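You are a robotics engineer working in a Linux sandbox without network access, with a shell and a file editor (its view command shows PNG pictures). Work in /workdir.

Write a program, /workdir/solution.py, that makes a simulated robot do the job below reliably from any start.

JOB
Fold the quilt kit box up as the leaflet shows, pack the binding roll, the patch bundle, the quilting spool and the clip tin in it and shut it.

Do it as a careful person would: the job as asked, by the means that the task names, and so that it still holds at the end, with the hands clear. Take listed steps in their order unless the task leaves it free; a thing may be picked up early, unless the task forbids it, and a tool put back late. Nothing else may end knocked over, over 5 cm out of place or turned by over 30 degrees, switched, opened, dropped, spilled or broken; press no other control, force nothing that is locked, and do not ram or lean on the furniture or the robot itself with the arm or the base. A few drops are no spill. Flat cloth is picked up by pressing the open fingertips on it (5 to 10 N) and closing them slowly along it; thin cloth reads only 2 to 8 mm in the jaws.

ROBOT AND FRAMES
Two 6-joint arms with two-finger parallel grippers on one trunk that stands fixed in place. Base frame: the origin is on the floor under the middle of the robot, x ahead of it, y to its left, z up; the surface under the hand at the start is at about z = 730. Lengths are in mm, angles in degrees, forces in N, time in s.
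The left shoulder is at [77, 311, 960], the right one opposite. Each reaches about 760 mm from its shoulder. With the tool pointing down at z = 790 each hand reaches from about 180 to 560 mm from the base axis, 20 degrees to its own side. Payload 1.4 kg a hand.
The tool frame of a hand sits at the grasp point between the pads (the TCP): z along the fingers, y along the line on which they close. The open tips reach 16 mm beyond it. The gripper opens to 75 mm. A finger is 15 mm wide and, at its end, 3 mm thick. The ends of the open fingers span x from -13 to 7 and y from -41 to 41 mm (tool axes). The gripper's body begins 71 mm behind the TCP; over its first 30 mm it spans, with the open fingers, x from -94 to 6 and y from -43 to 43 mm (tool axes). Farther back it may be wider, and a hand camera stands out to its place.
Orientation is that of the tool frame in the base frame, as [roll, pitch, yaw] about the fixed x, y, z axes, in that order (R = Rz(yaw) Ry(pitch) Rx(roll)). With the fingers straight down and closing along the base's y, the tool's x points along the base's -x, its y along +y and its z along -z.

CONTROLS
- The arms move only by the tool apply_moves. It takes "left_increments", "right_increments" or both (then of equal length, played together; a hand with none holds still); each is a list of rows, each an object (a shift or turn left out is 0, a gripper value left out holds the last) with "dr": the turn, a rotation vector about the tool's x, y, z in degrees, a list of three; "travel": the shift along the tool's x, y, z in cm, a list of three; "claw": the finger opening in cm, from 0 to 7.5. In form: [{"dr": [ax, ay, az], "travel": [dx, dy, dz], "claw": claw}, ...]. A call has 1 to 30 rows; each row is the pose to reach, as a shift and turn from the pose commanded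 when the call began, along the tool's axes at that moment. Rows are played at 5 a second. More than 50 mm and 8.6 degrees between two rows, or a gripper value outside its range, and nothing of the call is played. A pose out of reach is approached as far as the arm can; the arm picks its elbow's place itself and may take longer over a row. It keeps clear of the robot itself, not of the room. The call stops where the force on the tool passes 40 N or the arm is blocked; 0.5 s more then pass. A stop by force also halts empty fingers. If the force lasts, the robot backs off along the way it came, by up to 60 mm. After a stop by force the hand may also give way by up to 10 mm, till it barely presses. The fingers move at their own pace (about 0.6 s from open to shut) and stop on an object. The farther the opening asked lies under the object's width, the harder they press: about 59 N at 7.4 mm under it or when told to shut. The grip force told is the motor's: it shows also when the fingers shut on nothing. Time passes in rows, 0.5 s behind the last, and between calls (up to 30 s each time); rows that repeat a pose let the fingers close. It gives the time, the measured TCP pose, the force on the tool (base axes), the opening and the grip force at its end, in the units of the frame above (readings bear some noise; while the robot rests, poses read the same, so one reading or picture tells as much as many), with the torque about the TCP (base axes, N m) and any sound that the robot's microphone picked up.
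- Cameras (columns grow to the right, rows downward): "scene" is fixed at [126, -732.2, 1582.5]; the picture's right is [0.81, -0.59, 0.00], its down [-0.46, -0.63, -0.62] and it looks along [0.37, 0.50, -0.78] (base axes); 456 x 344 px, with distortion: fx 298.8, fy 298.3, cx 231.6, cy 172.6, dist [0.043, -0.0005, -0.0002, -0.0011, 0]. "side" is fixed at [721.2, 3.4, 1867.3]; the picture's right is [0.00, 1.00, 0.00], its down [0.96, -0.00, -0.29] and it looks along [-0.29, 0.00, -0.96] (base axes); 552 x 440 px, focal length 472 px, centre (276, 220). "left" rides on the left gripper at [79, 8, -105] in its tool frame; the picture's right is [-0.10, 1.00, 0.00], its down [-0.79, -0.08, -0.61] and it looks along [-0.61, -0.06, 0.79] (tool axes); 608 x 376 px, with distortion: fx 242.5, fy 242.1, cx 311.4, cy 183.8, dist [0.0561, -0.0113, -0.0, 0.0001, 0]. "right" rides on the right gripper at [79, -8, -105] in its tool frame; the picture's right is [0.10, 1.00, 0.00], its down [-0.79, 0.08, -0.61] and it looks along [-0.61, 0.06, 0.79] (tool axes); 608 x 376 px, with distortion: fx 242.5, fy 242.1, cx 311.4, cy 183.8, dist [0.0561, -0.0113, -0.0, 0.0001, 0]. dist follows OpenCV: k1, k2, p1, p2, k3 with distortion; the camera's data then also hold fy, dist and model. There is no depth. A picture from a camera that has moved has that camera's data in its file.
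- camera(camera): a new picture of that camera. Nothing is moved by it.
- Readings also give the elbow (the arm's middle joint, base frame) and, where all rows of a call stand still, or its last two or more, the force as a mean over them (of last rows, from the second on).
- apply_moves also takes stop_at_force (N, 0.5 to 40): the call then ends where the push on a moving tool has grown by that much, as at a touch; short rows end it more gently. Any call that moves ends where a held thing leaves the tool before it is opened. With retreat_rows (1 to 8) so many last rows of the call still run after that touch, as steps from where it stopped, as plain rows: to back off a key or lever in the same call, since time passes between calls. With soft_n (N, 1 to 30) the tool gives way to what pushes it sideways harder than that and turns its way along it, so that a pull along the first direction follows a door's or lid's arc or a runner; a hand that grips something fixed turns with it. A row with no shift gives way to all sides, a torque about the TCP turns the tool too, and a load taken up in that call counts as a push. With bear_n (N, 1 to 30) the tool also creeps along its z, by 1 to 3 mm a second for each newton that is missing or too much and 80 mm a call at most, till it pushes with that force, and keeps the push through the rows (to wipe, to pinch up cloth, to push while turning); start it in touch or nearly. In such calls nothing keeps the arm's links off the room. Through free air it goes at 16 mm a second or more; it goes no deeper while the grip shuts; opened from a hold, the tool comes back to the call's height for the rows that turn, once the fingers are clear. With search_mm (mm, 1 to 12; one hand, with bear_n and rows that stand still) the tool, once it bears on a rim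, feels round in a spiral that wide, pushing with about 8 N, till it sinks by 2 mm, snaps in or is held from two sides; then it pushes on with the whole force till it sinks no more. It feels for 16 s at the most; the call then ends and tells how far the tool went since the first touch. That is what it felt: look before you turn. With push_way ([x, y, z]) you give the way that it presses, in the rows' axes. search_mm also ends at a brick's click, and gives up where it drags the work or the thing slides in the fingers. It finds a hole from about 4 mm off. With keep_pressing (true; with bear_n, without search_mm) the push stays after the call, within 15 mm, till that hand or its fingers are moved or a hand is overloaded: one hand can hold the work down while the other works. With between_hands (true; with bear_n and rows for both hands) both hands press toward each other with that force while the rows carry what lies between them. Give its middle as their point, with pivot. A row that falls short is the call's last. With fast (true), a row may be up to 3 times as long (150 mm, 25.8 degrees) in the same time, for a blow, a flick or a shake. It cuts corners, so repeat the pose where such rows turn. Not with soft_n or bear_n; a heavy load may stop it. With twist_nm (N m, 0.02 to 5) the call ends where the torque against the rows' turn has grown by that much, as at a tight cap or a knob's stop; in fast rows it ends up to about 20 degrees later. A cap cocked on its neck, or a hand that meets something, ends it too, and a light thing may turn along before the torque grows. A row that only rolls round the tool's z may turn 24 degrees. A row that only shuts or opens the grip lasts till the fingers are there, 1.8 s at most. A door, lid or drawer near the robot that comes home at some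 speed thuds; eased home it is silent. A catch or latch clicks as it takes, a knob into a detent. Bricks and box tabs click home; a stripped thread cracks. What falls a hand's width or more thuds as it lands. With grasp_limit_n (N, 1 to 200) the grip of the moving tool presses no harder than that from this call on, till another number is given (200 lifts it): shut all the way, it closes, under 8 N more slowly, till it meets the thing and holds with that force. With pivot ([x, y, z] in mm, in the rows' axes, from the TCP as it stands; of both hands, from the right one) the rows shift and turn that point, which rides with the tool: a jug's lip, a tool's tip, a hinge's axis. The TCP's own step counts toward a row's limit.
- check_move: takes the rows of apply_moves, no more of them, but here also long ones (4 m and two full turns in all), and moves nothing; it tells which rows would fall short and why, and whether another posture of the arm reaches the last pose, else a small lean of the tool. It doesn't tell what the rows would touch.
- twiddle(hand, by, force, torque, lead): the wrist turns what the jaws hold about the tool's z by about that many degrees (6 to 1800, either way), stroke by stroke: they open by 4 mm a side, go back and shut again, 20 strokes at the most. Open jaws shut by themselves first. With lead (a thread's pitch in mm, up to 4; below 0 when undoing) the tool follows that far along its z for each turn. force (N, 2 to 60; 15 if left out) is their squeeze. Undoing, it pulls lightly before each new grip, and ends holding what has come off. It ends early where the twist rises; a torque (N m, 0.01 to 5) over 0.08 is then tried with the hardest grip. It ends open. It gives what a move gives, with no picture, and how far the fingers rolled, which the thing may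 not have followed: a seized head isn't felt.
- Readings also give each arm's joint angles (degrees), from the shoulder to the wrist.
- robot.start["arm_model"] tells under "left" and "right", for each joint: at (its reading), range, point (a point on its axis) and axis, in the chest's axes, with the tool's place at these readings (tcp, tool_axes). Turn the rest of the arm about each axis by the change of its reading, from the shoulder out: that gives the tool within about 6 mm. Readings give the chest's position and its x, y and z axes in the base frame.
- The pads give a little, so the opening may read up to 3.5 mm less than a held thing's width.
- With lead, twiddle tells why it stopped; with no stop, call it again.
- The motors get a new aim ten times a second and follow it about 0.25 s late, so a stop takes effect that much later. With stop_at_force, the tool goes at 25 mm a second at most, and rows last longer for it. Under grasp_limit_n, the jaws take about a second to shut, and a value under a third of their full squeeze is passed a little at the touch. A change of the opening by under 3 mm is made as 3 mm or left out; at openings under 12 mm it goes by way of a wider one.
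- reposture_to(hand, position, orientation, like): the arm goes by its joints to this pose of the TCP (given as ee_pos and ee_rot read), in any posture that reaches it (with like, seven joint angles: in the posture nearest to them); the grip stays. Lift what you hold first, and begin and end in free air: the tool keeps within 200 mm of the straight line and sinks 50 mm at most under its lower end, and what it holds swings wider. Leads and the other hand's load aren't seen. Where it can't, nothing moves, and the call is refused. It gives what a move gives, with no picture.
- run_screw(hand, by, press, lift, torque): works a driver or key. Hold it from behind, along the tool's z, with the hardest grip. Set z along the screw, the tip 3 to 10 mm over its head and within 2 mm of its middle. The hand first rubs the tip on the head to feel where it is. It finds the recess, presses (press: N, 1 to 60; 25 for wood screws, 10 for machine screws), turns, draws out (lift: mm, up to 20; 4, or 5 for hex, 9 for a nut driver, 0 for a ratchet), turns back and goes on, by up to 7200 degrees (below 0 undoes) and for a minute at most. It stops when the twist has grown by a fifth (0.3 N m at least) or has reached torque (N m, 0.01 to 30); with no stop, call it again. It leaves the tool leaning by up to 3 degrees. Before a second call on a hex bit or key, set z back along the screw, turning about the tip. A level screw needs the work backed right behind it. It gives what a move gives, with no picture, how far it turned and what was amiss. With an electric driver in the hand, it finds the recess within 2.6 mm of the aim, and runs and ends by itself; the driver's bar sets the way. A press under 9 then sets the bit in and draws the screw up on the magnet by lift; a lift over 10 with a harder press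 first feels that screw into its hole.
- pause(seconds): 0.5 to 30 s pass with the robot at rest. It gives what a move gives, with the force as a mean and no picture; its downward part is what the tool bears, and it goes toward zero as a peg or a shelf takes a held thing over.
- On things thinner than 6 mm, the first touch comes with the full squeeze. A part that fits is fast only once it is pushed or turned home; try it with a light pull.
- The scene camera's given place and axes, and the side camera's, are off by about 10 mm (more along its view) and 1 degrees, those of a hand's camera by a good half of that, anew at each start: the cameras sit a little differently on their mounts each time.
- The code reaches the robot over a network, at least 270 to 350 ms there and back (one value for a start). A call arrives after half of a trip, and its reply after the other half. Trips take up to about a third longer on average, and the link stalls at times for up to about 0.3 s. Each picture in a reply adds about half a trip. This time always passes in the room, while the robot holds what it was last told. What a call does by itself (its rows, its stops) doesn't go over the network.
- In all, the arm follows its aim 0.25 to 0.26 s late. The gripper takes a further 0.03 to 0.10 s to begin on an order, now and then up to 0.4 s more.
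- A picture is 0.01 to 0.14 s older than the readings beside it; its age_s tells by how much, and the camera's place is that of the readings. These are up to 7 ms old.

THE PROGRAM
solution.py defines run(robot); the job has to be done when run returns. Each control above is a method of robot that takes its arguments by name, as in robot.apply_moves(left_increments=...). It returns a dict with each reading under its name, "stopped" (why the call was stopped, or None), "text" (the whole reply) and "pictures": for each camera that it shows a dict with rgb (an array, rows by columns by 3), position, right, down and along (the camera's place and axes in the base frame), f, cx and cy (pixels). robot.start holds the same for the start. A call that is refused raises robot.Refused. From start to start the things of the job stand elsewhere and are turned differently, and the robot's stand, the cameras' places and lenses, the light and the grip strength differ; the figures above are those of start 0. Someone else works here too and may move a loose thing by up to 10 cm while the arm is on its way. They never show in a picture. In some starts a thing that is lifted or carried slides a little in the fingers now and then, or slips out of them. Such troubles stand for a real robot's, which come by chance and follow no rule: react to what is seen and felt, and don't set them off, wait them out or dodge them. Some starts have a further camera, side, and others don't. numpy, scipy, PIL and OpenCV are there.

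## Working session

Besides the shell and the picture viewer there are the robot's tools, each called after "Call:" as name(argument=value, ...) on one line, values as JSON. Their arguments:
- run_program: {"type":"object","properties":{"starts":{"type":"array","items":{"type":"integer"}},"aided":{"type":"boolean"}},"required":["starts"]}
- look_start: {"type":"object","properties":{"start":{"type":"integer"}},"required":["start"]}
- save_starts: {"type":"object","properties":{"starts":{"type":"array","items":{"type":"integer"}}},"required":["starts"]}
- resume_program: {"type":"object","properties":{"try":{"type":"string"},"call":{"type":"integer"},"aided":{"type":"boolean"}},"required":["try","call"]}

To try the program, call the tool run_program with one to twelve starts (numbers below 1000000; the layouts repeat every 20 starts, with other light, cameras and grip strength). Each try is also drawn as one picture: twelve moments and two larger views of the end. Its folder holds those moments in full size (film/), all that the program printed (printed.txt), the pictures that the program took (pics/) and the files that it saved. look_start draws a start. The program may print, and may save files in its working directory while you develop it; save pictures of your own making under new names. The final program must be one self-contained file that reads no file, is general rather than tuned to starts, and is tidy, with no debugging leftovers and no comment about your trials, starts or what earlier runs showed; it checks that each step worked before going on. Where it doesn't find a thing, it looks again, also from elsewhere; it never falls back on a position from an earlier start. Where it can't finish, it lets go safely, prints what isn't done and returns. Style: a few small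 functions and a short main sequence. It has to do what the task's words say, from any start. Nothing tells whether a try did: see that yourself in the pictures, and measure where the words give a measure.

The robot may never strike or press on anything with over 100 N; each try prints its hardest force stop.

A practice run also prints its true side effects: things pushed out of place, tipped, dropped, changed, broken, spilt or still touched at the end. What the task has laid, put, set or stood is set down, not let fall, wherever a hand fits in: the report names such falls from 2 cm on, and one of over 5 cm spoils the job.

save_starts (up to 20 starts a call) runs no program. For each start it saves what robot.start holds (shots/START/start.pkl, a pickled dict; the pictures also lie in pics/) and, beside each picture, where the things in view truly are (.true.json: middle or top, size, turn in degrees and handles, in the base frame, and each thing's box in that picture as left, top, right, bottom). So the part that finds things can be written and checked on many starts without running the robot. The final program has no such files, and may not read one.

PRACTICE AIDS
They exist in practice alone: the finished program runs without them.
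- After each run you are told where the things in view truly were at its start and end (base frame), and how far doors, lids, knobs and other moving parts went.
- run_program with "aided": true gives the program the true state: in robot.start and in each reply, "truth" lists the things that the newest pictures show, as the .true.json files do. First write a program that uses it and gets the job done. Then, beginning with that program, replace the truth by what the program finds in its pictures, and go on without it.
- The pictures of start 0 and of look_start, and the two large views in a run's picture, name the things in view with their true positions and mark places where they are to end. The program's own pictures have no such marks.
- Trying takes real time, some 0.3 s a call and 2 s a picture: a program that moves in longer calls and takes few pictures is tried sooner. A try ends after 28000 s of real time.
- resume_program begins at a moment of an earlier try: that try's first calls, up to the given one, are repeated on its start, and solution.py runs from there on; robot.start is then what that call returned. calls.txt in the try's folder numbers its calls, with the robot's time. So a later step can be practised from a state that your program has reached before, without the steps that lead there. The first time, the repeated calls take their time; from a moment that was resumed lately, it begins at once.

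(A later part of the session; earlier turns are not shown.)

```bash
cd /workdir && cat src/c_box.py src/c_eye.py src/c_world.py
```

```text
# ---- Seeing the box ----

# The blank lying flat, y toward its front wall: each panel's parent, a point of its crease, its outward way.
CARD = 3.0
CREASES = {'front': ('base', 84.2 * Y, Y), 'top': ('front', 134.2 * Y, Y), 'inner': ('top', 140.9 * Y, Y),
           'back': ('base', -84.2 * Y, -Y), 'lid': ('back', -134.3 * Y, -Y), 'tuck': ('lid', -291.5 * Y, -Y)}
SHAPES = {'base': [(93.5, -84.2), (93.5, 84.2)], 'front': [(94, 84.2), (94, 134.2)],
          'top': [(91.3, 134.2), (91.3, 140.9)], 'inner': [(90.9, 140.9), (87.7, 187.8)],
          'back': [(93.5, -134.3), (93.5, -84.2)], 'lid': [(88.9, -291.5), (88.9, -134.3)],
          'tuck': [(73.2, -334.5), (85.2, -291.5)]}
SHAPES = {name: A(half + [(-x, y) for x, y in half[::-1]]) for name, half in SHAPES.items()}
for mark, sign in (('-', -1), ('+', 1)):
    CREASES['side' + mark] = ('base', 93.5 * sign * X, sign * X)
    CREASES['front ear' + mark] = ('side' + mark, A([118 * sign, 80.8, 0]), Y)
    CREASES['back ear' + mark] = ('side' + mark, A([118 * sign, -80.8, 0]), -Y)
    CREASES['wing' + mark] = ('lid', A([88.9 * sign, -230, 0]), sign * X)
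    for name, shape in {'side': [(93.5, -80.8), (144, -80.8), (144, 80.8), (93.5, 80.8)],
                        'front ear': [(96.7, 80.8), (142.5, 80.8), (142, 120), (131.7, 139.5), (96.7, 139.5)],
                        'back ear': [(96.7, -140.3), (132.3, -140.3), (142, -120.8), (142.5, -80.8), (96.7, -80.8)],
                        'wing': [(88.9, -288.7), (131.5, -272.5), (131.5, -187.7), (115, -159.7), (103, -148),
                                 (88.9, -142)]}.items():
        SHAPES[name + mark] = A(shape)[::sign] * [sign, 1]


def rim(shape, gap=7):
    """Points along a panel's outline, each with the outline's direction."""
    points = []
    for a, b in zip(shape, np.roll(shape, -1, 0)):
        n = int(norm(b - a) / gap)
        points += [[*(a + (b - a) * (i + 0.5) / n), 0, *((b - a) / norm(b - a)), 0] for i in range(n)]
    return A(points)


RIMS = {name: rim(shape) for name, shape in SHAPES.items()}
RIMS['inner'][:, 1] += 3.5 * (RIMS['inner'][:, 1] > 187) * (abs(abs(RIMS['inner'][:, 0]) - 51.5) < 16.5)


class Box:
    """Place of the box and the angles of its creases."""

    def __init__(self, centre, yaw, angles=np.zeros(len(CREASES))):
        self.centre, self.yaw, self.angle = A([centre[0], centre[1], TABLE]), yaw, dict(zip(CREASES, angles))

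    def way(self, v):
        return rot(self.yaw * Z) @ v

    def __call__(self, x, y, z):
        return self.centre + self.way([x, y, z])

    def frames(self, **angles):
        """For each panel, the rotation and shift that take the flat blank's middle plane into the room."""
        frames = {'base': (rot(self.yaw * Z), self.centre + CARD / 2 * Z)}
        for name, (parent, point, out) in CREASES.items():
            (R, p), fold = frames[parent], rot(A([out[1], -out[0], 0]) * angles.get(name, self.angle[name]))
            frames[name] = R @ fold, p + R @ (point - fold @ point)
        return frames

    def rims(self, eye):
        """The panels' outlines as an eye sees them, and steps along them that keep the card on the left."""
        points, steps = [], []
        for name, (R, p) in self.frames().items():
            face = np.sign((eye - p) @ R[:, 2])
            middle, step = p + RIMS[name][:, :3] @ R.T, RIMS[name][:, 3:] @ R.T
            raised = np.clip((middle[:, 2] - TABLE - 4) / 16, 0, 1)
            cut_shows = raised * (((eye - middle) * np.cross(step, R[:, 2])).sum(1) > 0)
            points.append(middle + np.outer(0.5 - cut_shows, face * CARD * R[:, 2]))
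            steps.append(face * step)
        return np.vstack(points), np.vstack(steps)

    def covers(self, eye, points):
        """Which lines of sight from an eye through these points meet a panel."""
        met = np.zeros(len(points), bool)
        for name, (R, p) in self.frames().items():
            e, rays, shape = (eye - p) @ R, (points - eye) @ R, SHAPES[name]
            k = (np.sign(e[2]) * CARD / 2 - e[2]) / (rays[:, 2] + 1e-9)
            d, edge = (e + k[:, None] * rays)[:, None, :2] - shape, np.roll(shape, -1, 0) - shape
            met |= (edge[:, 0] * d[..., 1] > edge[:, 1] * d[..., 0]).all(1) & (k > 0)
        return met


class Picture:
    """A hand camera's picture without distortion or colour cast, and how that camera is said to sit on its tool."""

    def __init__(self, data, p, R):
        self.focal, self.middle = A([data['f'], data.get('fy', data['f'])]), A([data['cx'], data['cy']]) - 0.5
        K = np.c_[np.diag([*self.focal, 1])[:, :2], [*self.middle, 1]]
        self.rgb = cv2.undistort(np.asarray(data['rgb'], np.uint8), K, A(data.get('dist', [0.0] * 5))).astype('f4')
        gripper = cv2.blur(self.rgb[330:355, 150:470], (7, 7)) + 1
        self.rgb /= np.median(gripper / gripper.mean(2, keepdims=True), (0, 1))
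        self.axes = Rotation.from_matrix(R.T @ np.c_[data['right'], data['down'], data['along']]).as_matrix()
        self.lens = (A(data['position']) - p) @ R

    def pixels(self, points, eye, axes):
        v = (points - eye) @ axes
        return v[..., :2] / np.maximum(v[..., 2:], 1) * self.focal + self.middle

    def colours(self, pixels):
        return cv2.remap(self.rgb, pixels.astype('f4'), None, cv2.INTER_LINEAR)

    def kinds(self, pixels):
        """1 where pixels show card, -1 where they show the table."""
        r, g, b = np.moveaxis(self.colours(pixels), -1, 0)
        return 1 * ((abs(g - r) < 0.1 * r) & (b > 0.8 * r) & (r > 80)) - ((g > 1.16 * r) & (g > 1.04 * b) & (g > 20))

    def edges(self, pixels, normals, reach):
        """How far along its normal from each pixel the card ends, and whether it does within reach."""
        s = np.arange(-reach - 4, reach + 4.1, 0.5)
        line = self.colours(pixels[:, None] + normals[:, None] * s[:, None])
        red, inner, outer, s = line[..., 0], line[:, :-16], line[:, 16:], s[8:-8]
        drop = red[:, 6:-10] - red[:, 10:-6]
        fits = (abs(inner[..., 1] / (inner[..., 0] + 1) - 1) < 0.12) & (inner[..., 2] > 0.78 * inner[..., 0])
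        fits &= (drop > 0.2 * inner[..., 0]) & (inner[..., 0] > 60) & (outer[..., 1] > 0)
        if reach > 3:
            fits &= (outer[..., 1] * inner[..., 0] > 1.15 * outer[..., 0] * inner[..., 1])
        score = drop * fits * (1 - 0.4 * abs(s) / reach)
        best, rows = score.argmax(1), np.arange(len(pixels))
        near = np.clip(best[:, None] + np.arange(-3, 4), 0, len(s) - 1)
        weight = drop[rows[:, None], near].clip(0.01) ** 2
        return (weight * s[near]).sum(1) / weight.sum(1), (score[rows, best] > 0) & (abs(s[best]) < reach)

    def outline(self, box, eye, axes, gap):
        """The box's rim points with no card just beyond them: their numbers, pixels and outward normals."""
        points, steps = box.rims(eye)
        pixels = self.pixels(points, eye, axes)
        along = self.pixels(points + steps, eye, axes) - pixels
        normals = along[:, ::-1] * [-1, 1] / (norm(along)[:, None] + 1e-9)
        free = ((points - eye) @ axes[:, 2] > 40) & (abs(pixels - self.middle) < self.middle).all(1)
        free &= ~box.covers(eye, points + normals @ axes[:, :2].T * gap)
        return np.flatnonzero(free), pixels[free], normals[free]

    def agreement(self, box, eye, axes):
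        """How many outline points the picture bears out, and how many it denies."""
        _, pixels, normals = self.outline(box, eye, axes, 8)
        if not len(pixels):
            return 0, 0
        inside, outside = self.kinds(pixels[:, None] + normals[:, None] * A([[-3], [3]])).T
        return ((inside > 0) & (outside < 0)).sum(), (inside < 0).sum()

    def search(self, box, eye, axes, turns):
        """The place and turn, out of all on the table, at which the box's outline covers most card."""
        corner, cell = box.centre[:2] - 520, 4
        grid = np.dstack([*np.mgrid[:260, :260] * cell + corner[:, None, None], np.full((260, 260), TABLE + CARD)])
        seen = self.kinds(self.pixels(grid, eye, axes)).astype('f4')
        best = -np.inf, None
        for turn in turns:
            shape = np.zeros((200, 200), 'u1')
            for name, (R, p) in Box(box.centre, box.yaw + turn, list(box.angle.values())).frames().items():
                points = p + np.c_[SHAPES[name], SHAPES[name][:, 0] * 0] @ R.T
                points += (points - eye) * (points[:, 2:] - TABLE - CARD) / (eye[2] - points[:, 2:])
                cv2.fillPoly(shape, [np.round((points - box.centre)[:, 1::-1] / cell + 100).astype('i4')], 1)
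            wide = cv2.dilate(shape, np.ones((9, 9), 'u1'))
            band = wide - cv2.erode(shape, np.ones((9, 9), 'u1'))
            score = cv2.matchTemplate(np.pad(seen, 25), (2.0 * shape - 1).astype('f4') * band, cv2.TM_CCORR)
            at = A(np.unravel_index(score.argmax(), score.shape))
            best = max(best, (score.max(), [*(corner + (at + 75) * cell), box.yaw + turn]))
        return best[1]

    def fingertip(self, pixel):
        """The end of the dark finger that points up near a pixel, where it shows against the card."""
        u, v = np.round(pixel).astype(int)
        red = self.rgb[v - 45:v + 45, u - 40:u + 41, 0]
        finger = np.percentile(red[-8:], 10)
        mask = (red < 1.45 * finger + 8).astype('u1')
        count, labels, stats, _ = cv2.connectedComponentsWithStats(mask, connectivity=4)
        label = np.bincount(labels[-1], minlength=count + 1)[1:].argmax() + 1
        top = stats[min(label, count - 1), cv2.CC_STAT_TOP]
        columns = np.flatnonzero(labels[top] == label)
        if not (6 < top < 75 and 0 < len(columns) < 7 and 8 < columns.mean() < 72):
            return None
        left = int(columns.mean()) - 7
        patch = red[top - 5:top + 6, left:left + 16]
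        ground = np.median(patch[:3])
        if patch[:3].min() < max(0.85 * ground, 2.2 * finger) or patch[:, [0, -1]].min() < 0.75 * ground:
            return None
        dark = ((ground - patch) / (ground - finger)).clip(0, 1)
        dark[dark < 0.15] = 0
        if not dark[4:9].any():
            return None
        middle = dark[4:9].sum(0) @ np.arange(16) / dark[4:9].sum()
        height = dark[:, int(middle):int(middle) + 2].max(1).sum()
        return A([u - 40 + left + middle, v - 45 + top + 5.5 - height])

    def fingertips(self, opening):
        """The ends of the wide open fingers in the tool's frame, each with its pixel."""
        ends = [A([5.6, way * 39.6, 16]) for way in (-1, 1) if opening > 74.4]
        pairs = [(end, self.fingertip(self.pixels(end, self.lens, self.axes))) for end in ends]
        return [pair for pair in pairs if pair[1] is not None]


ARM_DOUBT = A([0.6, 0.8, 0.6, 2.2, 1.5, 2.5, 8, 4, 4, 0.2, 0.5, 5, 4, 7, 0.4, 0.4, 0.4])
SHAKE = A([0.7, 0.7, 0.7, 0.12, 0.12, 0.12])
PARTS = {'right': slice(17, 34), 'left': slice(34, 51)}


def box_of(x):
    return Box(x[:2], x[2], x[3:17])


class World:
    """One running estimate x, with covariance P, of the box's place, its creases' angles and both arms' errors."""

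    def __init__(self, robot):
        self.robot, self.right, self.left = robot, Arm(robot, 'right'), Arm(robot, 'left')
        self.x = np.r_[420.0, -190, -12, np.zeros(48)]
        self.P = np.diag(np.r_[100, 100, 30, np.full(14, 0.1), ARM_DOUBT, ARM_DOUBT] ** 2)

    @property
    def box(self):
        return box_of(self.x)

    def clicks(self):
        return self.left.clicks + self.right.clicks

    def expect(self, crease, angle, doubt=10):
        i = 3 + list(CREASES).index(crease)
        self.x[i], self.P[i], self.P[:, i] = angle, 0, 0
        self.P[i, i] = doubt ** 2

    def loosen(self, mm=8, to=None):
        """Allow for the box having slid, or having been led to a new place."""
        self.P[:3, :3] += np.diag([mm, mm, mm / 4]) ** 2
        if to:
            self.x[:3] = *to.centre[:2], to.yaw

    def camera(self, arm, picture, x):
        """Place and axes of a hand's camera by an estimate, which may end in a shift and turn of this one picture."""
        error = x[PARTS[arm.side]]
        eye, R = arm.pose(picture.lens + error[11:14], error)
        shake = x[51:] if len(x) > 51 else np.zeros(6)
        return eye + shake[:3], rot(shake[3:]) @ R @ rot(error[14:]) @ picture.axes

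    def fit(self, arm, picture, start, P, reaches):
        """The estimate that best joins what was known with the edges and fingertips in a picture."""
        prior, tips = np.r_[start, np.zeros(6)], picture.fingertips(arm.opening)
        x, known = prior, np.linalg.inv(block_diag(P, np.diag(SHAKE ** 2)))
        for reach in reaches:
            eye, axes = self.camera(arm, picture, x)
            index, pixels, normals = picture.outline(box_of(x), eye, axes, 8 if reach > 3 else 1.5)
            if len(index) < 20:
                return None
            shift, found = picture.edges(pixels, normals, reach)
            index, edges, normals = index[found], (pixels + shift[:, None] * normals)[found], normals[found]

            def misses(x):
                error = x[PARTS[arm.side]]
                mount = picture.lens + error[11:14], rot(error[14:]) @ picture.axes
                off = picture.pixels(box_of(x).rims(eye)[0][index], *self.camera(arm, picture, x)) - edges
                return np.concatenate([(off * normals).sum(1), *(picture.pixels(p, *mount) - uv for p, uv in tips)])

            miss, J, scale = misses(x), np.zeros((len(edges) + 2 * len(tips), 57)), max(reach / 4, 0.8)
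            for i in np.r_[:17, PARTS[arm.side], 51:57]:
                J[:, i] = (misses(x + 0.01 * np.eye(57)[i]) - miss) / 0.01
            step, weight = np.zeros(57), np.full(len(miss), 0.3 / scale ** 2)
            for _ in range(6):
                information = known + J.T * weight @ J
                step = np.linalg.solve(information, known @ (prior - x) - J.T * weight @ miss)
                weight = 1 / (scale ** 2 + (miss + J @ step) ** 2)
            x = x + step
        borne, denied = picture.agreement(box_of(x), *self.camera(arm, picture, x))
        return x[:51], np.linalg.inv(information)[:51, :51], borne, denied

    def suppose(self, arm, picture, angles, anew):
        """The fit that begins at these crease angles and, if anew, wherever the box is found on the table."""
        x, P = self.x.copy(), self.P.copy()
        x[3:17] = list({**self.box.angle, **angles}.values())
        if anew:
            x[:3] = picture.search(box_of(x), *self.camera(arm, picture, x), range(-48, 49, 4))
            P[:3, :3] += np.diag([40, 40, 10]) ** 2
        fit = self.fit(arm, picture, x, P, (36, 20, 10, 5, 3, 3))
        possible = fit and all(angle > -25 or 'ear' in name for name, angle in zip(CREASES, fit[0][3:17]))
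        return fit if possible else (x, P, 0, 0)

    def look(self, arm, anew=False, guesses=()):
        """Bring the estimate up to date with a picture from a hand. False where it doesn't show the box.

        A guess, which gives other angles for some creases, is taken where it fits clearly better.
        """
        picture = arm.picture()
        fits = [self.suppose(arm, picture, angles, anew) for angles in ({}, *guesses)]
        scores = A([borne - 2 * denied for _, _, borne, denied in fits])
        scores[0] += 6
        if guesses: print('scores', scores)
        x, P, borne, denied = fits[scores.argmax()]
        seen(self, arm, picture, (x, P, borne, denied))
        if borne < (60 if anew else 10) or denied > 0.2 * borne:
            return False
        self.x, self.P = x, P
        self.right.error, self.left.error = x[PARTS['right']], x[PARTS['left']]
        return True
```

```bash
cd /workdir && cat src/d_fold.py src/e_walls.py
```

```text
# ---- Folding flaps and ears ----

WIDTH = {'side': 50.5, 'wing': 42.6, 'tuck': 43, 'inner': 46.9}


class Failed(Exception):
    """A step that could not be done."""


class Crease:
    """Tool poses about a crease that lies on the table: one finger inside it, the other beyond its flap."""

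    def __init__(self, box, flap, along, hand):
        _, point, out = CREASES[flap]
        self.out, self.hand = box.way(out), hand
        self.axis = np.cross(self.out, Z)
        self.point = box(*point) + CARD * Z + along * self.axis
        self.width = WIDTH[flap.strip('+-')]

    def axes(self, roll):
        y = self.hand * self.out
        return rot(self.axis * roll) @ np.c_[np.cross(Z, y), y, -Z]

    def inner_tip(self, opening):
        return TIP - self.hand * opening / 2 * Y

    def spot(self, angle, r):
        """A point on the flap's outer face when it stands at an angle."""
        return self.point - CARD / 2 * Z + rot(self.axis * angle) @ (r * self.out - CARD / 2 * Z)

    def most_roll(self, arm, p, at, most):
        return next((roll for roll in range(most, 10, -2) if arm.solve(p, self.axes(roll), at)[1] > 3), 10)


def travel(arm, p, R, over=90, at=TIP, **options):
    """Go up, across and to the place above a point."""
    p0, R0 = arm.aim(at)
    up = max(TABLE + over - p0[2], 0) * Z
    arm.move((p0 + up, R0), (A([p[0], p[1], max(TABLE + over, p[2])]), R), at=at, step=45, turn=7.5,
             free=True, **options)
    arm.restart()


def park(arm):
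    travel(arm, A([260, -430 * SIGN[arm.side], 930]), tool(0), 170)


def survey(world, arm, views):
    """Look at the box from several sides, which also shows how the arm and its camera are off."""
    for place, R in views:
        travel(arm, in_reach(world.box(*place)), R, 110, claw=75)
        if not world.look(arm):
            find_again(world, arm)


def review(world, arm, place=(-60, -120, 190), R=tool(0), guesses=()):
    """Look at the box from above."""
    travel(arm, world.box(*place), R, claw=75, grasp_limit_n=200)
    world.loosen()
    if not world.look(arm, guesses=guesses):
        find_again(world, arm, guesses)


def fold(world, creases, how, *details):
    """Fold creases in the given way, and again those that a look then finds well short of their angle."""
    place = (0, CREASES[creases[0]][1][1] - 70, 260 if 'back' in creases else 170)
    before = world.box.angle
    for _ in range(4):
        how(world, creases, *details)
        wanted = {name: world.box.angle[name] for name in creases}
        for name, angle in wanted.items():
            world.expect(name, angle, 6)
        review(world, world.right, place, tool(60),
               [{name: angle} for name in creases for angle in (before[name], 0.45 * wanted[name])])
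        creases = [name for name, angle in wanted.items() if world.box.angle[name] < angle - 15]
        print('short of', creases, [round(world.box.angle[name]) for name in wanted])
        if not creases:
            return
    raise Failed('it does not stay folded at ' + ', '.join(creases))


def aim_at(world, arm, flap, along, hand):
    """Hover over a crease with open fingers, and look till the box is found where the hand expects it."""
    for _ in range(4):
        c = Crease(world.box, flap, along, hand)
        travel(arm, c.point, c.axes(-3), 70, c.inner_tip(c.width + 11), claw=c.width + 11, grasp_limit_n=200)
        world.loosen()
        if not world.look(arm):
            find_again(world, arm)
        elif norm(Crease(world.box, flap, along, hand).point - c.point) < 20:
            return Crease(world.box, flap, along, hand)
    raise Failed('the box does not stay in sight')


def in_reach(p):
    return np.clip(p, [290, -480, TABLE], [440, 480, TABLE + 300])


def find_again(world, arm, guesses=()):
    """Search the table for the box, from one high place after another."""
    views = {'right': ((-90, 0, 0), (-60, -110, 0), (-40, 70, -30)), 'left': ((-70, 170, -45), (-20, 200, -80))}
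    for x, y, yaw in views[arm.side]:
        travel(arm, in_reach(world.box(x, y, 200)), tool(yaw), claw=75, grasp_limit_n=200)
        if world.look(arm, True, guesses):
            return
    raise Failed('the box is not to be seen')


def pinch(arm, c):
    """Press one fingertip on a flap's root and close the other on its edge."""
    wide, root = c.width + 11, c.point - 4 * c.out
    arm.move((root + 8 * Z, c.axes(-3)), at=c.inner_tip(wide), step=20, free=True)
    arm.settle()
    arm.move((root, c.axes(-3)), (root, c.axes(-3), -20 * Z), at=c.inner_tip(wide), step=3)
    arm.move((root, c.axes(-3), -21 * Z - 4.5 * c.out), at=c.inner_tip(c.width), claw=c.width - 24, hold=6,
             grasp_limit_n=15)
    state(arm, 'pinch', c.inner_tip(arm.opening))


def tip_up(arm, c, most):
    """Roll the hand about the pinched flap's root, and let the flap go."""
    wide, root, push = c.width + 11, c.point - 4 * c.out, arm.push
    for roll in np.linspace(0, c.most_roll(arm, root, c.inner_tip(arm.opening), most), 4)[1:]:
        if not arm.move((root, c.axes(roll), push), at=c.inner_tip(arm.opening), turn=3, hold=0):
            break
    state(arm, f'roll {roll:.0f}', c.inner_tip(arm.opening))
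    arm.move((root, arm.aim()[1], push / 3, wide), (root + 10 * Z, c.axes(0), 0, wide), at=c.inner_tip, hold=0,
             grasp_limit_n=200)


def clamp(arm, c, angle):
    """Shut on a half raised flap, rising so that its edge stays put on the pad."""
    deep, root, R = c.width * sin(min(angle, 42)) - 5, c.point - 2 * c.out, c.axes(0)

    def stop(a, more=0):
        return root + (c.width * sin(a) - deep) * Z, R, -Z * (not more), deep * cos(a) / sin(a) + more

    wide = c.width * cos(angle) + 17
    arm.move((stop(angle)[0] + 7 * Z, R, 0, wide), at=c.inner_tip, step=20, free=True)
    arm.settle()
    arm.move((stop(angle)[0] - Z, R, 0, wide), stop(angle, 7), *map(stop, np.linspace(angle + 6, atan(deep, 12), 6)),
             at=c.inner_tip, grasp_limit_n=60)
    arm.move(stop(90)[:3], claw=0, step=3, hold=4)
    state(arm, f'clamp {angle:.0f}')
    return 1 < arm.opening < 7


def overbend(arm, c, roll):
    """Keep a flap that is held by its faces bent far over, so that it springs back no farther than upright."""
    hinge = c.point - CARD / 2 * Z
    at = TIP + (arm.pose()[0] - hinge)[2] * Z
    shift = next((d for d in range(0, 80, 5) if arm.solve(hinge + d * c.out, c.axes(roll), at)[1] > 2), 80)
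    nearer = hinge + shift * c.out
    arm.move((hinge + Z, c.axes(0)), at=at, step=15, turn=3)
    state(arm, 'dragged', at)
    arm.move((hinge, c.axes(0.25 * roll), -Z), (nearer, c.axes(0.73 * roll), -2 * Z),
             (nearer, c.axes(roll), -5 * Z), at=at, step=12, turn=4)
    state(arm, f'bend {roll} {norm(nearer-hinge):.0f}', at)
    arm.wait(20)
    state(arm, 'held', at)
    arm.move((nearer + Z, c.axes(roll / 2)), (hinge + 2 * Z, c.axes(roll / 6)), (hinge + Z, c.axes(0)),
             at=at, step=12, turn=5)
    arm.settle(2)
    state(arm, 'back', at)


def lift_flap(world, arm, flap, along, hand, goal):
    """Tip a flap up stroke by stroke till it rests at an angle. Leaves the hand above it."""
    for _ in range(12):
        c = aim_at(world, arm, flap, along, hand)
        angle = world.box.angle[flap]
        if angle > goal:
            return c
        pinch(arm, c)
        tip_up(arm, c, int(min(1.7 * goal + 18 - angle, 48)))
        world.expect(flap, angle + 12)
        goal -= 3 * (angle > goal - 8)
    raise Failed(f'the {flap} does not come up')


def raise_flap(world, flaps, along, hand, goal=None):
    """Lift a flap off the table, take it by its faces, draw the box to a goal by it and bend it over."""
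    arm, (flap,) = world.right, flaps
    lifted, roll = (31, 8) if flap == 'tuck' else (41, 62)
    c = lift_flap(world, arm, flap, along, hand, lifted)
    if clamp(arm, c, np.clip(world.box.angle[flap], 37, 65)):
        world.loosen(to=goal)
        overbend(arm, Crease(world.box, flap, along, hand), roll)
    arm.grip(36)
    let_go(arm, 50)
    state(arm, 'done')
    world.expect(flap, 0.65 * (roll + 75))
    for ear in (name for name, (parent, _, _) in CREASES.items() if parent == flap):
        world.expect(ear, -19, 8)


def slant(arm, points, toward, least, yaw=None, room=12):
    """Tool axes with the tip swung toward a heading, by as little as it takes to reach all the points."""
    yaw = toward - 90 * SIGN[arm.side] if yaw is None else yaw
    options = [tool(yaw, tilt, toward) for tilt in (*range(least, 50, 3), 50)]
    return next((R for R in options if min(arm.solve(p, R)[1] for p in points) > room), options[-1])


def hold(arm, p, R, push=-16 * Z, clear=7):
    """Press on the card with the shut fingers, lightly till it is known to bear them."""
    travel(arm, p, R, claw=0, grasp_limit_n=30)
    arm.move((p + clear * Z, R), step=25, free=True)
    arm.settle(1.5)
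    for stops in ([(p, R), (p, R, -3 * Z), (p, R, -7 * Z)], [(p, R, push)]):
        arm.move(*stops, step=4)
        state(arm, 'hold')
        if norm(arm.pose()[0] - p) > 12:
            raise Failed('the box gives way under the finger')


def let_go(arm, up=90):
    p, R = arm.aim()
    arm.move((p, R), (p + up * Z, R), hold=0)


def fold_ear(world, arm, ear, most, toward, least, yaw=None):
    """Sweep an ear round with the shut fingers, rising so that it does not scrape on the floor of the box."""
    box, (_, point, out) = world.box, CREASES[ear]
    end, hand, middle = out[1], np.sign(point[0]), 97
    stops = [(box(hand * (middle + 51) + 6, end * 116, 16), 0), (box(hand * (middle + 15), end * 126, 16), 0)]
    for a in range(0, most + 1, 15):
        r, z = 46 - min(a, 120) / 25, np.interp(a, [0, 60, 75, 120], [16, 25, 25, 15])
        stops.append((box(hand * (middle - r * sin(a)), end * (82 + r * cos(a)), z),
                      box.way([-hand * cos(a), -end * sin(a), 0]) * min(a / 60 + 0.3, 1.5)))
    R = slant(arm, [p for p, _ in stops], toward, least, yaw)
    travel(arm, stops[0][0], R, claw=0, grasp_limit_n=30)
    arm.move((stops[0][0], R), step=20, free=True)
    arm.settle(2)
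    for i in range(1, len(stops), 2):
        arm.move(*[(p, R, push) for p, push in stops[i:i + 2]], hold=0)
        state(arm, ear)
    away = box(hand * 52, end * 118, 16)
    arm.move((box(hand * 56, end * 62, 15), R), (box(hand * 52, end * 90, 15), R), (away, R), (away + 65 * Z, R))
    state(arm, 'up')
    world.expect(ear, 0.58 * (most - 13))


def straddle(arm, box, hand):
    """Press one finger on the floor of the box, and hold a side upright with the other."""
    p, R = box(hand * 42, -45, CARD), rot(box.way(20 * X)) @ tool(box.yaw + 90)
    at = lambda opening: TIP + hand * opening / 2 * Y
    travel(arm, p, R, 80, at(75), claw=75, grasp_limit_n=200)
    arm.move((p + 7 * Z, R), at=at, step=25, free=True)
    arm.settle(2)
    arm.move((p, R), (p, R, -20 * Z), at=at, step=4)
    arm.move((p, R, -20 * Z, 54.5), at=at)
    state(arm, 'straddle', at(arm.opening))


def release(arm, hand):
    """Open the straddling fingers and lift them out of the box."""
    at = lambda opening: TIP + hand * opening / 2 * Y
    p, R = arm.aim(at(arm.opening))
    arm.move((p, R, arm.push, 72), (p, R, 0, 72), (p + 75 * Z, R, 0, 72), at=at, hold=0)


def squeeze(arm, hand, opening):
    """Move the outer one of the straddling fingers, while the inner one keeps pressing."""
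    at = lambda opening: TIP + hand * opening / 2 * Y
    arm.move((*arm.aim(at(arm.opening)), arm.push, opening), at=at)


def lead(arm, box, x, R, path, at):
    """Push along a path across the front wall: rows of y, z, the change of the load, and the opening."""
    for y, z, more_y, more_z, opening in path:
        arm.bear(box(x, y, z), R, opening, at=at, more=box.way([0, more_y, more_z]), most=16, hold=0, step=12)
        state(arm, f'want {y:.0f} {z} {arm.push}', at(arm.opening))


# ---- The front wall ----

# The upper fingertip's way over the front wall: y, z, the hand's tilt, its opening, and the load along y and z.
ROLL = [(179, 7, 38, 0, -0.5, 0), (173, 17, 43, 0, -1, 0.8), (165, 29, 48, 0, -1.6, 1.2),
        (156, 40, 50, 0, -2.4, 1.2), (145, 51, 50, 0, -3.2, 0.7), (132, 61, 50, 15, -3.3, 0),
        (117, 70, 50, 35, -3.3, -0.8), (100, 75, 50, 48, -3, -1.5), (83, 77, 52, 49, -2.8, -2),
        (69, 76, 52, 48, -2.8, -2.2), (60, 73, 52, 45, -3.6, -2.4), (55, 69, 47, 44, -3.5, -4),
        (52, 62, 41, 44, -2.5, -6), (52, 53, 37, 43, -2, -6.5), (53, 46, 35, 41, -2, -6.5),
        (53, 46, 35, 41, -2, -6.5)]


def roll_front(world):
    """Push the front wall up, and keep it so with one finger while the other folds the inner wall over it.

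    False if that finger slips off or does not get down.
    """
    arm, box, at = world.left, world.box, lambda opening: TIP + (opening / 2 + 2) * Y
    start, R, load = box(-56, 196, 7), tool(-165, 38, -78), np.zeros(3)
    travel(arm, start, R, claw=0, grasp_limit_n=200)
    arm.move((start, R), at=at, step=20, free=True)
    arm.settle()
    state(arm, 'start', at(0))
    squeeze(world.right, 1, 74)
    deeper = np.interp(box.angle['front'] + box.angle['inner'], [31, 43], [1, 0.89])
    print('rests', box.angle['front'], box.angle['top'], box.angle['inner'])
    for y, z, tilt, opening, *force in ROLL:
        if y > 80:
            y, z = 84 + (y - 84) * deeper, z * deeper
        if y < 80 and world.right.opening > 65:
            squeeze(world.right, 1, 53)
        force = box.way([0, *force]) * (atan(z, y - 84) > box.angle['front'])
        short = arm.bear(box(-56, y, z), tool(-165, tilt, -78), opening, at=at, more=force - load, most=14,
                         hold=0, step=12)
        load = force
        state(arm, f'want {y:.0f} {z:.0f} {arm.push}', at(arm.opening))
        if norm(short) > 26 or y < 53 and (arm.push[2] > -2 or arm.squeeze > 30):
            return False
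    arm.move((arm.pose(at(41))[0], arm.aim()[1], -3 * Z), at=at(41))
    state(arm, 'eased', at(41))
    return True


def back_off(arm):
    """Draw the fingers up off the rolled wall, opening them if it is caught between them."""
    p, R = arm.pose()
    arm.move(*[(p + way, R) for way in A([(0, 3, 8), (0, 15, 35), (0, 60, 70), (40, 170, 110)])],
             claw=arm.opening + 12 * (arm.squeeze > 30))
    state(arm, 'left up')


def take_over(world):
    """Put the right hand's fingers astride the rolled wall, so that the left hand can leave it."""
    arm, before, x = world.right, world.left.pose()[0], 18
    release(arm, 1)
    world.left.wait(0.5)
    world.x[:2] += (world.left.pose()[0] - before)[:2]
    box = world.box
    R, at = rot(box.way(12 * Y)) @ tool(box.yaw, 16, box.yaw + 90), lambda opening: TIP + opening / 2 * Y
    travel(arm, box(x, 55, 90), R, at=at(44), claw=44, grasp_limit_n=200)
    arm.move((box(x, 93, 85), R), (box(x, 93, 70), R), at=at, free=True)
    arm.settle()
    state(arm, 'over', at(44))
    lead(arm, box, x, R, [(93, 54, 0, -2, 44), (92, 42, 0, -1, 42), (90, 37, 0, 0, 40)], at)
    return arm.pose(at(arm.opening))[0][2] < TABLE + 49


def seat_tabs(world, p, R):
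    """Ease and shut the grip on the rolled wall, and draw it down ever harder, till its tabs click."""
    arm, clicks = world.right, world.clicks()
    for force in (8, 8, 14, 22, 26, 30, 30):
        arm.grip(13)
        arm.grip(0, 20)
        if arm.opening < 6.5:
            break
        arm.move((p, R, -force * Z), hold=force // 3, claw=0, grasp_limit_n=23)
        state(arm, f'press {force}')
        arm.move((p, R, -Z))
        if world.clicks() > clicks:
            return True
    return False


def lock_front(world):
    """Close the rolled wall in the right hand, and press it down with the left till its tabs are in their slots."""
    left, right, box = world.left, world.right, world.box
    R, Q = tool(box.yaw, -12), tool(-165, 46, -86)
    lead(right, box, 18, R, [(86, 24, 0, 0, 33), (86, 22, 0, 1, 27), (86, 22, 0, 1, 20), (86, 22, 0, 1, 13)],
         lambda opening: TIP + opening / 2 * Y)
    right.grip(0, 20)
    state(right, 'shut')
    p = right.pose()[0]
    right.move((p, R, -6 * Z))
    ridge = A([p[0], p[1], TABLE + 54])
    beside = ridge + box.way([max(-86, 318 - ridge[0]), -14, -2])
    hold(left, beside, Q, -23 * Z, 20)
    right.move((p, R, -Z))
    seated = seat_tabs(world, p, R)
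    let_go(left, 20)
    left.move((beside + box.way([0, 104, 62]), Q))
    leave_wall(right)
    if seated:
        hold(right, ridge - box.way([18, 1, 0]), tool(box.yaw + 75), -29 * Z)
        right.wait(8)
        state(right, 'ridge')
        let_go(right, 30)
    return seated
```

```bash
cd /workdir && cat src/f_lid.py src/h_main.py
```

```text
# ---- The back wall and the lid ----

FORK = 35  # the opening with which one finger rests on the lid and the other on its tuck


def take_wall(arm, box, x, lean):
    """Grip the doubled front wall by its faces."""
    p, R = box(x, 81, 22), tool(box.yaw, lean)
    travel(arm, p, R, claw=40, grasp_limit_n=200)
    arm.move((p, R), free=True)
    arm.settle()
    arm.move((p, R, 0, 14), (p, R, 0, 0), hold=4, grasp_limit_n=22)
    arm.grip(0, 22)
    state(arm, 'wall')
    return 6.5 < arm.opening < 13


def leave_wall(arm):
    arm.move((*arm.pose(), 0, 44))
    let_go(arm, 70)


def shift_box(world, arm, goal, x=0, lean=0):
    """Draw the box to a place by its front wall, and keep hold of it."""
    for _ in range(3):
        if take_wall(arm, world.box, x, lean):
            arm.move((goal(x, 81, 22), tool(goal.yaw, lean)), step=12, turn=2)
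            arm.settle(2)
            world.loosen(to=goal)
            state(arm, 'shifted')
            return
        leave_wall(arm)
        find_again(world, arm)
    raise Failed('the box could not be taken by its front wall')


def flatten_ear(world, hand):
    """Squeeze a back ear against its side wall, so that it springs back no farther than the back wall's crease."""
    arm, box = world.right, world.box
    R, at = rot(box.way(20 * X)) @ tool(box.yaw + 90), lambda opening: TIP - hand * opening / 2 * Y
    travel(arm, box(hand * 110, -122, 24), R, at=at(55), claw=55, grasp_limit_n=200)
    arm.move((box(hand * 110, -122, 24), R), at=at, free=True)
    arm.settle()
    for x, y, opening in ((110, -90, 55), (109, -68, 50), (100, -58, 32), (96, -54, 18), (95, -54, 9)):
        arm.move((box(hand * x, y, 24), R, 0, opening), at=at, step=12)
        state(arm, 'ear', at(arm.opening))
    arm.move(*[(box(hand * x, y, z), R, 0, 48) for x, y, z in ((106, -62, 24), (108, -100, 40), (108, -110, 80))],
             at=at)
    state(arm, 'ear', at(arm.opening))
    world.expect('back ear' + '-+'[hand > 0], 90)


def raise_lid(world):
    """Swing the back wall and the lid upright by a wing, which turns between the pads."""
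    arm, box, at = world.right, world.box, TIP - 8 * Z

    def pose(angle, r=28):
        R, p = box.frames(back=angle, lid=0, **{'wing+': 91})['wing+']
        return p + R @ [88.9 + r, -225, 0], rot(box.way((20 - 0.5 * angle) * X)) @ tool(box.yaw + 90)

    start = max(box.angle['back'], 0)
    travel(arm, *pose(start, 78), claw=40, grasp_limit_n=200)
    arm.move(pose(start), at=at, claw=30, free=True)
    arm.settle()
    arm.grip(0, 15)
    state(arm, 'wing', at)
    for angle in np.linspace(start + 8, 96, 9):
        arm.bear(*pose(angle), at=at, most=4, hold=0)
        state(arm, f'lid {angle}', at)
    for angle in (75, 55, 40):
        arm.move(pose(angle), at=at, hold=0)
        state(arm, f'lid {angle}', at)
    arm.grip(70)
    arm.move(pose(40, r=90), at=at)
    state(arm, 'off')
    world.expect('back', 32)
    world.expect('lid', 0, 10)


def on_lid(box, angle):
    """Place and axes of a fingertip behind the lid when that has swung by an angle."""
    R, p = box.frames(back=min(angle, 89), lid=max(angle - 89, 0))['lid']
    lean = np.interp(angle, [30, 80, 115, 135], [8, 35, 35, 25])
    slope = max(angle, 110 - lean)
    edge = p + R @ [0, -293, -CARD / 2]
    return edge + box.way([0, 35 * cos(slope), -35 * sin(slope)]), tool(box.yaw, lean, box.yaw + 90)


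def on_tuck(box, rise, bend):
    """A point on the tuck's outer face, by how the lid rises and how the tuck is bent."""
    y = -84.2 + 157.2 * cos(rise) + 31 * cos(bend - rise) + CARD / 2 * sin(bend - rise)
    return box(0, y, 51.6 + 157.2 * sin(rise) - 31 * sin(bend - rise) + CARD / 2 * cos(bend - rise))


def swing_lid(arm, box):
    """Push the lid over from behind till its wings are inside the walls."""
    start = box.angle['back'] + box.angle['lid']
    p, R = on_lid(box, start)
    travel(arm, p - box.way(30 * Y), R, 210, claw=0, grasp_limit_n=30)
    arm.move((p - box.way(30 * Y), R), free=True)
    for angle in [*np.linspace(start, 125, 7), 134, 142, 150]:
        short = arm.bear(*on_lid(box, angle), most=6, hold=0)
        state(arm, f'shut {angle:.0f} {short} {arm.push}')
        if norm(short) > 18:
            raise Failed('the lid is stuck')


def back_up(arm, box):
    """Stand the open fingers on the table behind the box."""
    p, R = box(0, -95, 3), tool(box.yaw + 90, 30)
    arm.move((arm.pose()[0] + box.way([0, -25, 25]), arm.aim()[1]), (box(0, -135, 110), R), claw=70)
    arm.move((box(0, -125, 15), R), (p + 6 * Z, R), free=True)
    arm.settle(1.5)
    arm.move((p, R), (p, R, -14 * Z), step=4)
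    state(arm, 'back')


def lead_tuck(arm, box, R):
    """Bend the tuck with one fingertip while the other keeps the lid down, and lower it behind the front wall.

    False if it lands on the wall.
    """
    at = TIP + FORK / 2 * Y
    for rise, bend, more in ((27, 78, 2.5), (27, 93, 2), (26, 102, 0.5), (25, 102, 0), (21, 102, -0.5),
                             (17, 102, -0.5), (12, 100, 0)):
        short = arm.bear(on_tuck(box, rise, bend), R, at=at, more=box.way(-more * Y), step=8)
        state(arm, f'tuck {rise} {bend} {short} {arm.push}', at)
        if rise < 20 and short @ box.way(-Y) > 5:
            return False
    return True


def press_lid(arm, box):
    """Swing the lower finger clear of the front wall, and press the lid down flush with the upper one."""
    at, R, force = lambda opening: TIP - opening / 2 * Y, tool(box.yaw, 25, box.yaw - 90), 2
    p = arm.pose(at(arm.opening))[0]
    arm.move((p, R, -force * Z, FORK), (p, R, -force * Z, 56), at=at, turn=4)
    state(arm, 'clear', at(56))
    for z in (70, 60, 54, 52, 52, 52):
        arm.move((A([*p[:2], TABLE + z]) + box.way(3 * Y), R, box.way([0, force / 3, -force])), at=at, step=8)
        state(arm, f'press {arm.push}', at(56))
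        height = arm.pose(at(56))[0][2] - TABLE
        force = np.clip(force + (height - z) / 4, 0, 14)
        if height < 53.5:
            arm.wait(25)
            state(arm, 'down', at(56))
            return True
    return False


def rest_on_tuck(arm, box, R):
    """Lay the forked fingers over the edge between the lid and its tuck."""
    arm.move((on_tuck(box, 31, 54), R, 0, FORK), (on_tuck(box, 27, 63), R, -1.3 * Z, FORK),
             at=lambda opening: TIP + opening / 2 * Y, step=8)
    state(arm, 'on tuck', TIP + FORK / 2 * Y)


def push_shut(world):
    """Push the lid over, lead its tuck in behind the front wall and press it down."""
    left, right, box = world.left, world.right, world.box
    R = tool(box.yaw, 48, box.yaw - 90)
    hold(left, box(0, 80, 54), R, box.way([0, -3, -20]))
    swing_lid(right, box)
    left.move(left.aim(), (box(0, 125, 85), R), hold=0)
    left.move((box(0, 120, 140), R), (on_tuck(box, 35, 54), R), at=TIP + FORK / 2 * Y, claw=FORK)
    rest_on_tuck(left, box, R)
    back_up(right, box)
    for _ in range(4):
        if lead_tuck(left, box, R) and press_lid(left, box):
            break
        rest_on_tuck(left, box, R)
    let_go(left, 60)
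    right.move(right.aim(), (box(0, -135, 30), right.aim()[1]), (box(0, -170, 150), right.aim()[1]))


def shut_lid(world):
    """Shut the box, and see from above that its lid lies flush with the wings inside."""
    review(world, world.left, (-20, 130, 110), tool(world.box.yaw - 20, 40, world.box.yaw - 85))
    push_shut(world)
    park(world.left)
    for crease, angle, doubt in (('back', 88, 3), ('lid', 91, 10), ('tuck', 87, 5)):
        world.expect(crease, angle, doubt)
    review(world, world.right, (0, -100, 250), tool(60),
           [{'lid': 78}, {'lid': 55, 'tuck': 50}, {'back': 55, 'lid': 45, 'tuck': 50}, {'wing-': -15}, {'wing+': -15}])
    angle = world.box.angle
    if angle['back'] + angle['lid'] < 174 or min(angle['wing-'], angle['wing+']) < 70:
        raise Failed('the lid is not shut flush')


# ---- The job ----

def make_room(world, arm):
    """Slide the blank away from the robot till the hand gets at its near side."""
    for _ in range(4):
        lack = 248 - world.box(-125, -20, 0)[0]
        if lack < 4:
            return
        p, R = world.box(20, -70, CARD), tool(80)
        hold(arm, p, R, -8 * Z)
        for force in np.arange(2, 12):
            arm.move((p + lack * X, R, A([force, 0, -8])), step=4)
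            state(arm, f'slide {force:.0f}')
            if arm.pose()[0][0] > p[0] + lack - 3:
                break
        arm.move(arm.pose())
        let_go(arm)
        world.x[:2] += lack, 0
        review(world, arm)


def fold_sides(world):
    """Find the blank, draw it to where both hands reach it, and stand its sides up."""
    arm = world.right
    travel(arm, A([300, -300, 950]), tool(0), 170)
    limit = free_limit(world)
    park(world.left)
    find_again(world, arm)
    survey(world, arm, [((-70, -30, 120), tool(75)), ((-30, 60, 110), tool(-70, 25, 10)),
                        ((-50, -70, 110), tool(10, 30, 80)), ((-30, 10, 110), tool(-30, 25, -60))])
    zero()
    make_room(world, arm)
    y = min(-220, max(world.box.centre[1], limit - 220))
    fold(world, ['side-'], raise_flap, -20, 1, Box([368, y], 0))
    fold(world, ['side+'], raise_flap, 5, -1, Box([382, y], 0))


def sweep_back_ears(world, ears):
    """The left hand holds the box down while the right one turns the ears in."""
    left, p = world.left, world.box(0, 40, CARD)
    hold(left, p, slant(left, [p], -70, 35))
    for ear in ears:
        fold_ear(world, world.right, ear, 120, 90, 15, -70 if '+' in ear else -60)
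    let_go(left)
    left.move((world.box(0, 190, 120), left.aim()[1]))


def sweep_front_ears(world, ears):
    """The right hand holds the box and a side while the left one turns its ear in."""
    left, right = world.left, world.right
    for ear in ears:
        hand, toward, yaw = (1, -55, None) if '+' in ear else (-1, -90, 37)
        straddle(right, world.box, hand)
        fold_ear(world, left, ear, 150, toward, 20, yaw)
        release(right, hand)
    left.move((world.box(0, 260, 130), left.aim()[1]))


def fold_ears(world):
    """Give the inner wall a first bend, so that a finger gets under it later, and turn the four ears in."""
    left, right = world.left, world.right
    lift_flap(world, right, 'inner', -25, 1, 26)
    travel(right, world.box(-20, -200, 130), tool(0))
    survey(world, left, [((-90, 190, 170), tool(-30, 10, -60)), ((-30, 170, 120), tool(30, 30, -70)),
                         ((-20, 190, 120), tool(-80, 25, -50)), ((-60, 120, 120), tool(0, 35, -90))])
    fold(world, ['back ear+', 'back ear-'], sweep_back_ears)
    fold(world, ['front ear-', 'front ear+'], sweep_front_ears)


def fold_front(world):
    """Stand the front wall up, and roll the inner wall over it till its tabs click into the floor."""
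    for _ in range(4):
        straddle(world.right, world.box, 1)
        rolled = roll_front(world)
        held = rolled and take_over(world)
        back_off(world.left)
        mark(world, 'over')
        if held and lock_front(world):
            for crease in ('front', 'top', 'inner', 'side+', 'side-', 'front ear+', 'front ear-'):
                world.expect(crease, 89.5, 0.5)
            review(world, world.right)
            return
        if not rolled:
            release(world.right, 1)
        for crease, angle in (('front', 50), ('top', 5), ('inner', 38)):
            world.expect(crease, angle, 12)
        review(world, world.right, (0, 0, 190), tool(60), [{'front': 10}, {'top': 20, 'inner': 80}])
    raise Failed('the front wall does not lock')


def fold_lid_flaps(world):
    """Draw the box toward the things, and stand the lid's wings and its tuck up."""
    arm, limit = world.right, free_limit(world)
    park(world.left)
    shift_box(world, arm, Box([np.clip(world.box.centre[0], 360, 370), min(-150, limit - 145)], 0))
    leave_wall(arm)
    for flap, along, hand in (('wing-', 0, -1), ('wing+', 0, 1), ('tuck', 20, -1)):
        fold(world, [flap], raise_flap, along, hand)


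def raise_back(world, _, goal):
    left = world.left
    shift_box(world, left, goal, -60, 15)
    left.move((*left.pose(), -8 * Z))
    travel(world.right, world.box(-60, -120, 190), tool(0), claw=75, grasp_limit_n=200)
    world.look(world.right)
    flatten_ear(world, -1)
    flatten_ear(world, 1)
    raise_lid(world)
    leave_wall(left)
    travel(left, world.box(0, 200, 130), tool(-30))


def fold_back(world):
    """Draw the box within the left hand's reach, and raise its back wall and lid."""
    goal = Box([np.clip(world.box.centre[0], 355, 370), min(-115, free_limit(world) - 100)], 0)
    fold(world, ['back'], raise_back, goal)
    park(world.right)


def clear_hand(arm):
    """Set down what a hand carries, let go and lift it."""
    p, R = arm.pose()
    if arm.opening > 15 and arm.squeeze > 8:
        arm.move((A([*p[:2], TABLE + 5]), R), stop_at_force=12)
    if arm.pose()[0][2] < TABLE + 130:
        arm.move((*arm.pose(), 0, arm.opening + 14), grasp_limit_n=200)
        let_go(arm)


STEPS = {'stand the sides up': fold_sides, 'turn the ears in': fold_ears, 'lock the front wall': fold_front,
         'fold the flaps of the lid': fold_lid_flaps, 'raise the back wall': fold_back, 'pack the things': pack,
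         'shut the lid': shut_lid}


def run(robot):
    world = World(robot)
    for done, step in enumerate(STEPS.values()):
        try:
            step(world)
        except (Failed, robot.Refused) as trouble:
            print(f'Stopped: {trouble}. Not done: {", ".join(list(STEPS)[done:])}.')
            for arm in (world.left, world.right):
                with suppress(robot.Refused):
                    clear_hand(arm)
            return
    print('The box is folded, packed and shut.')
```

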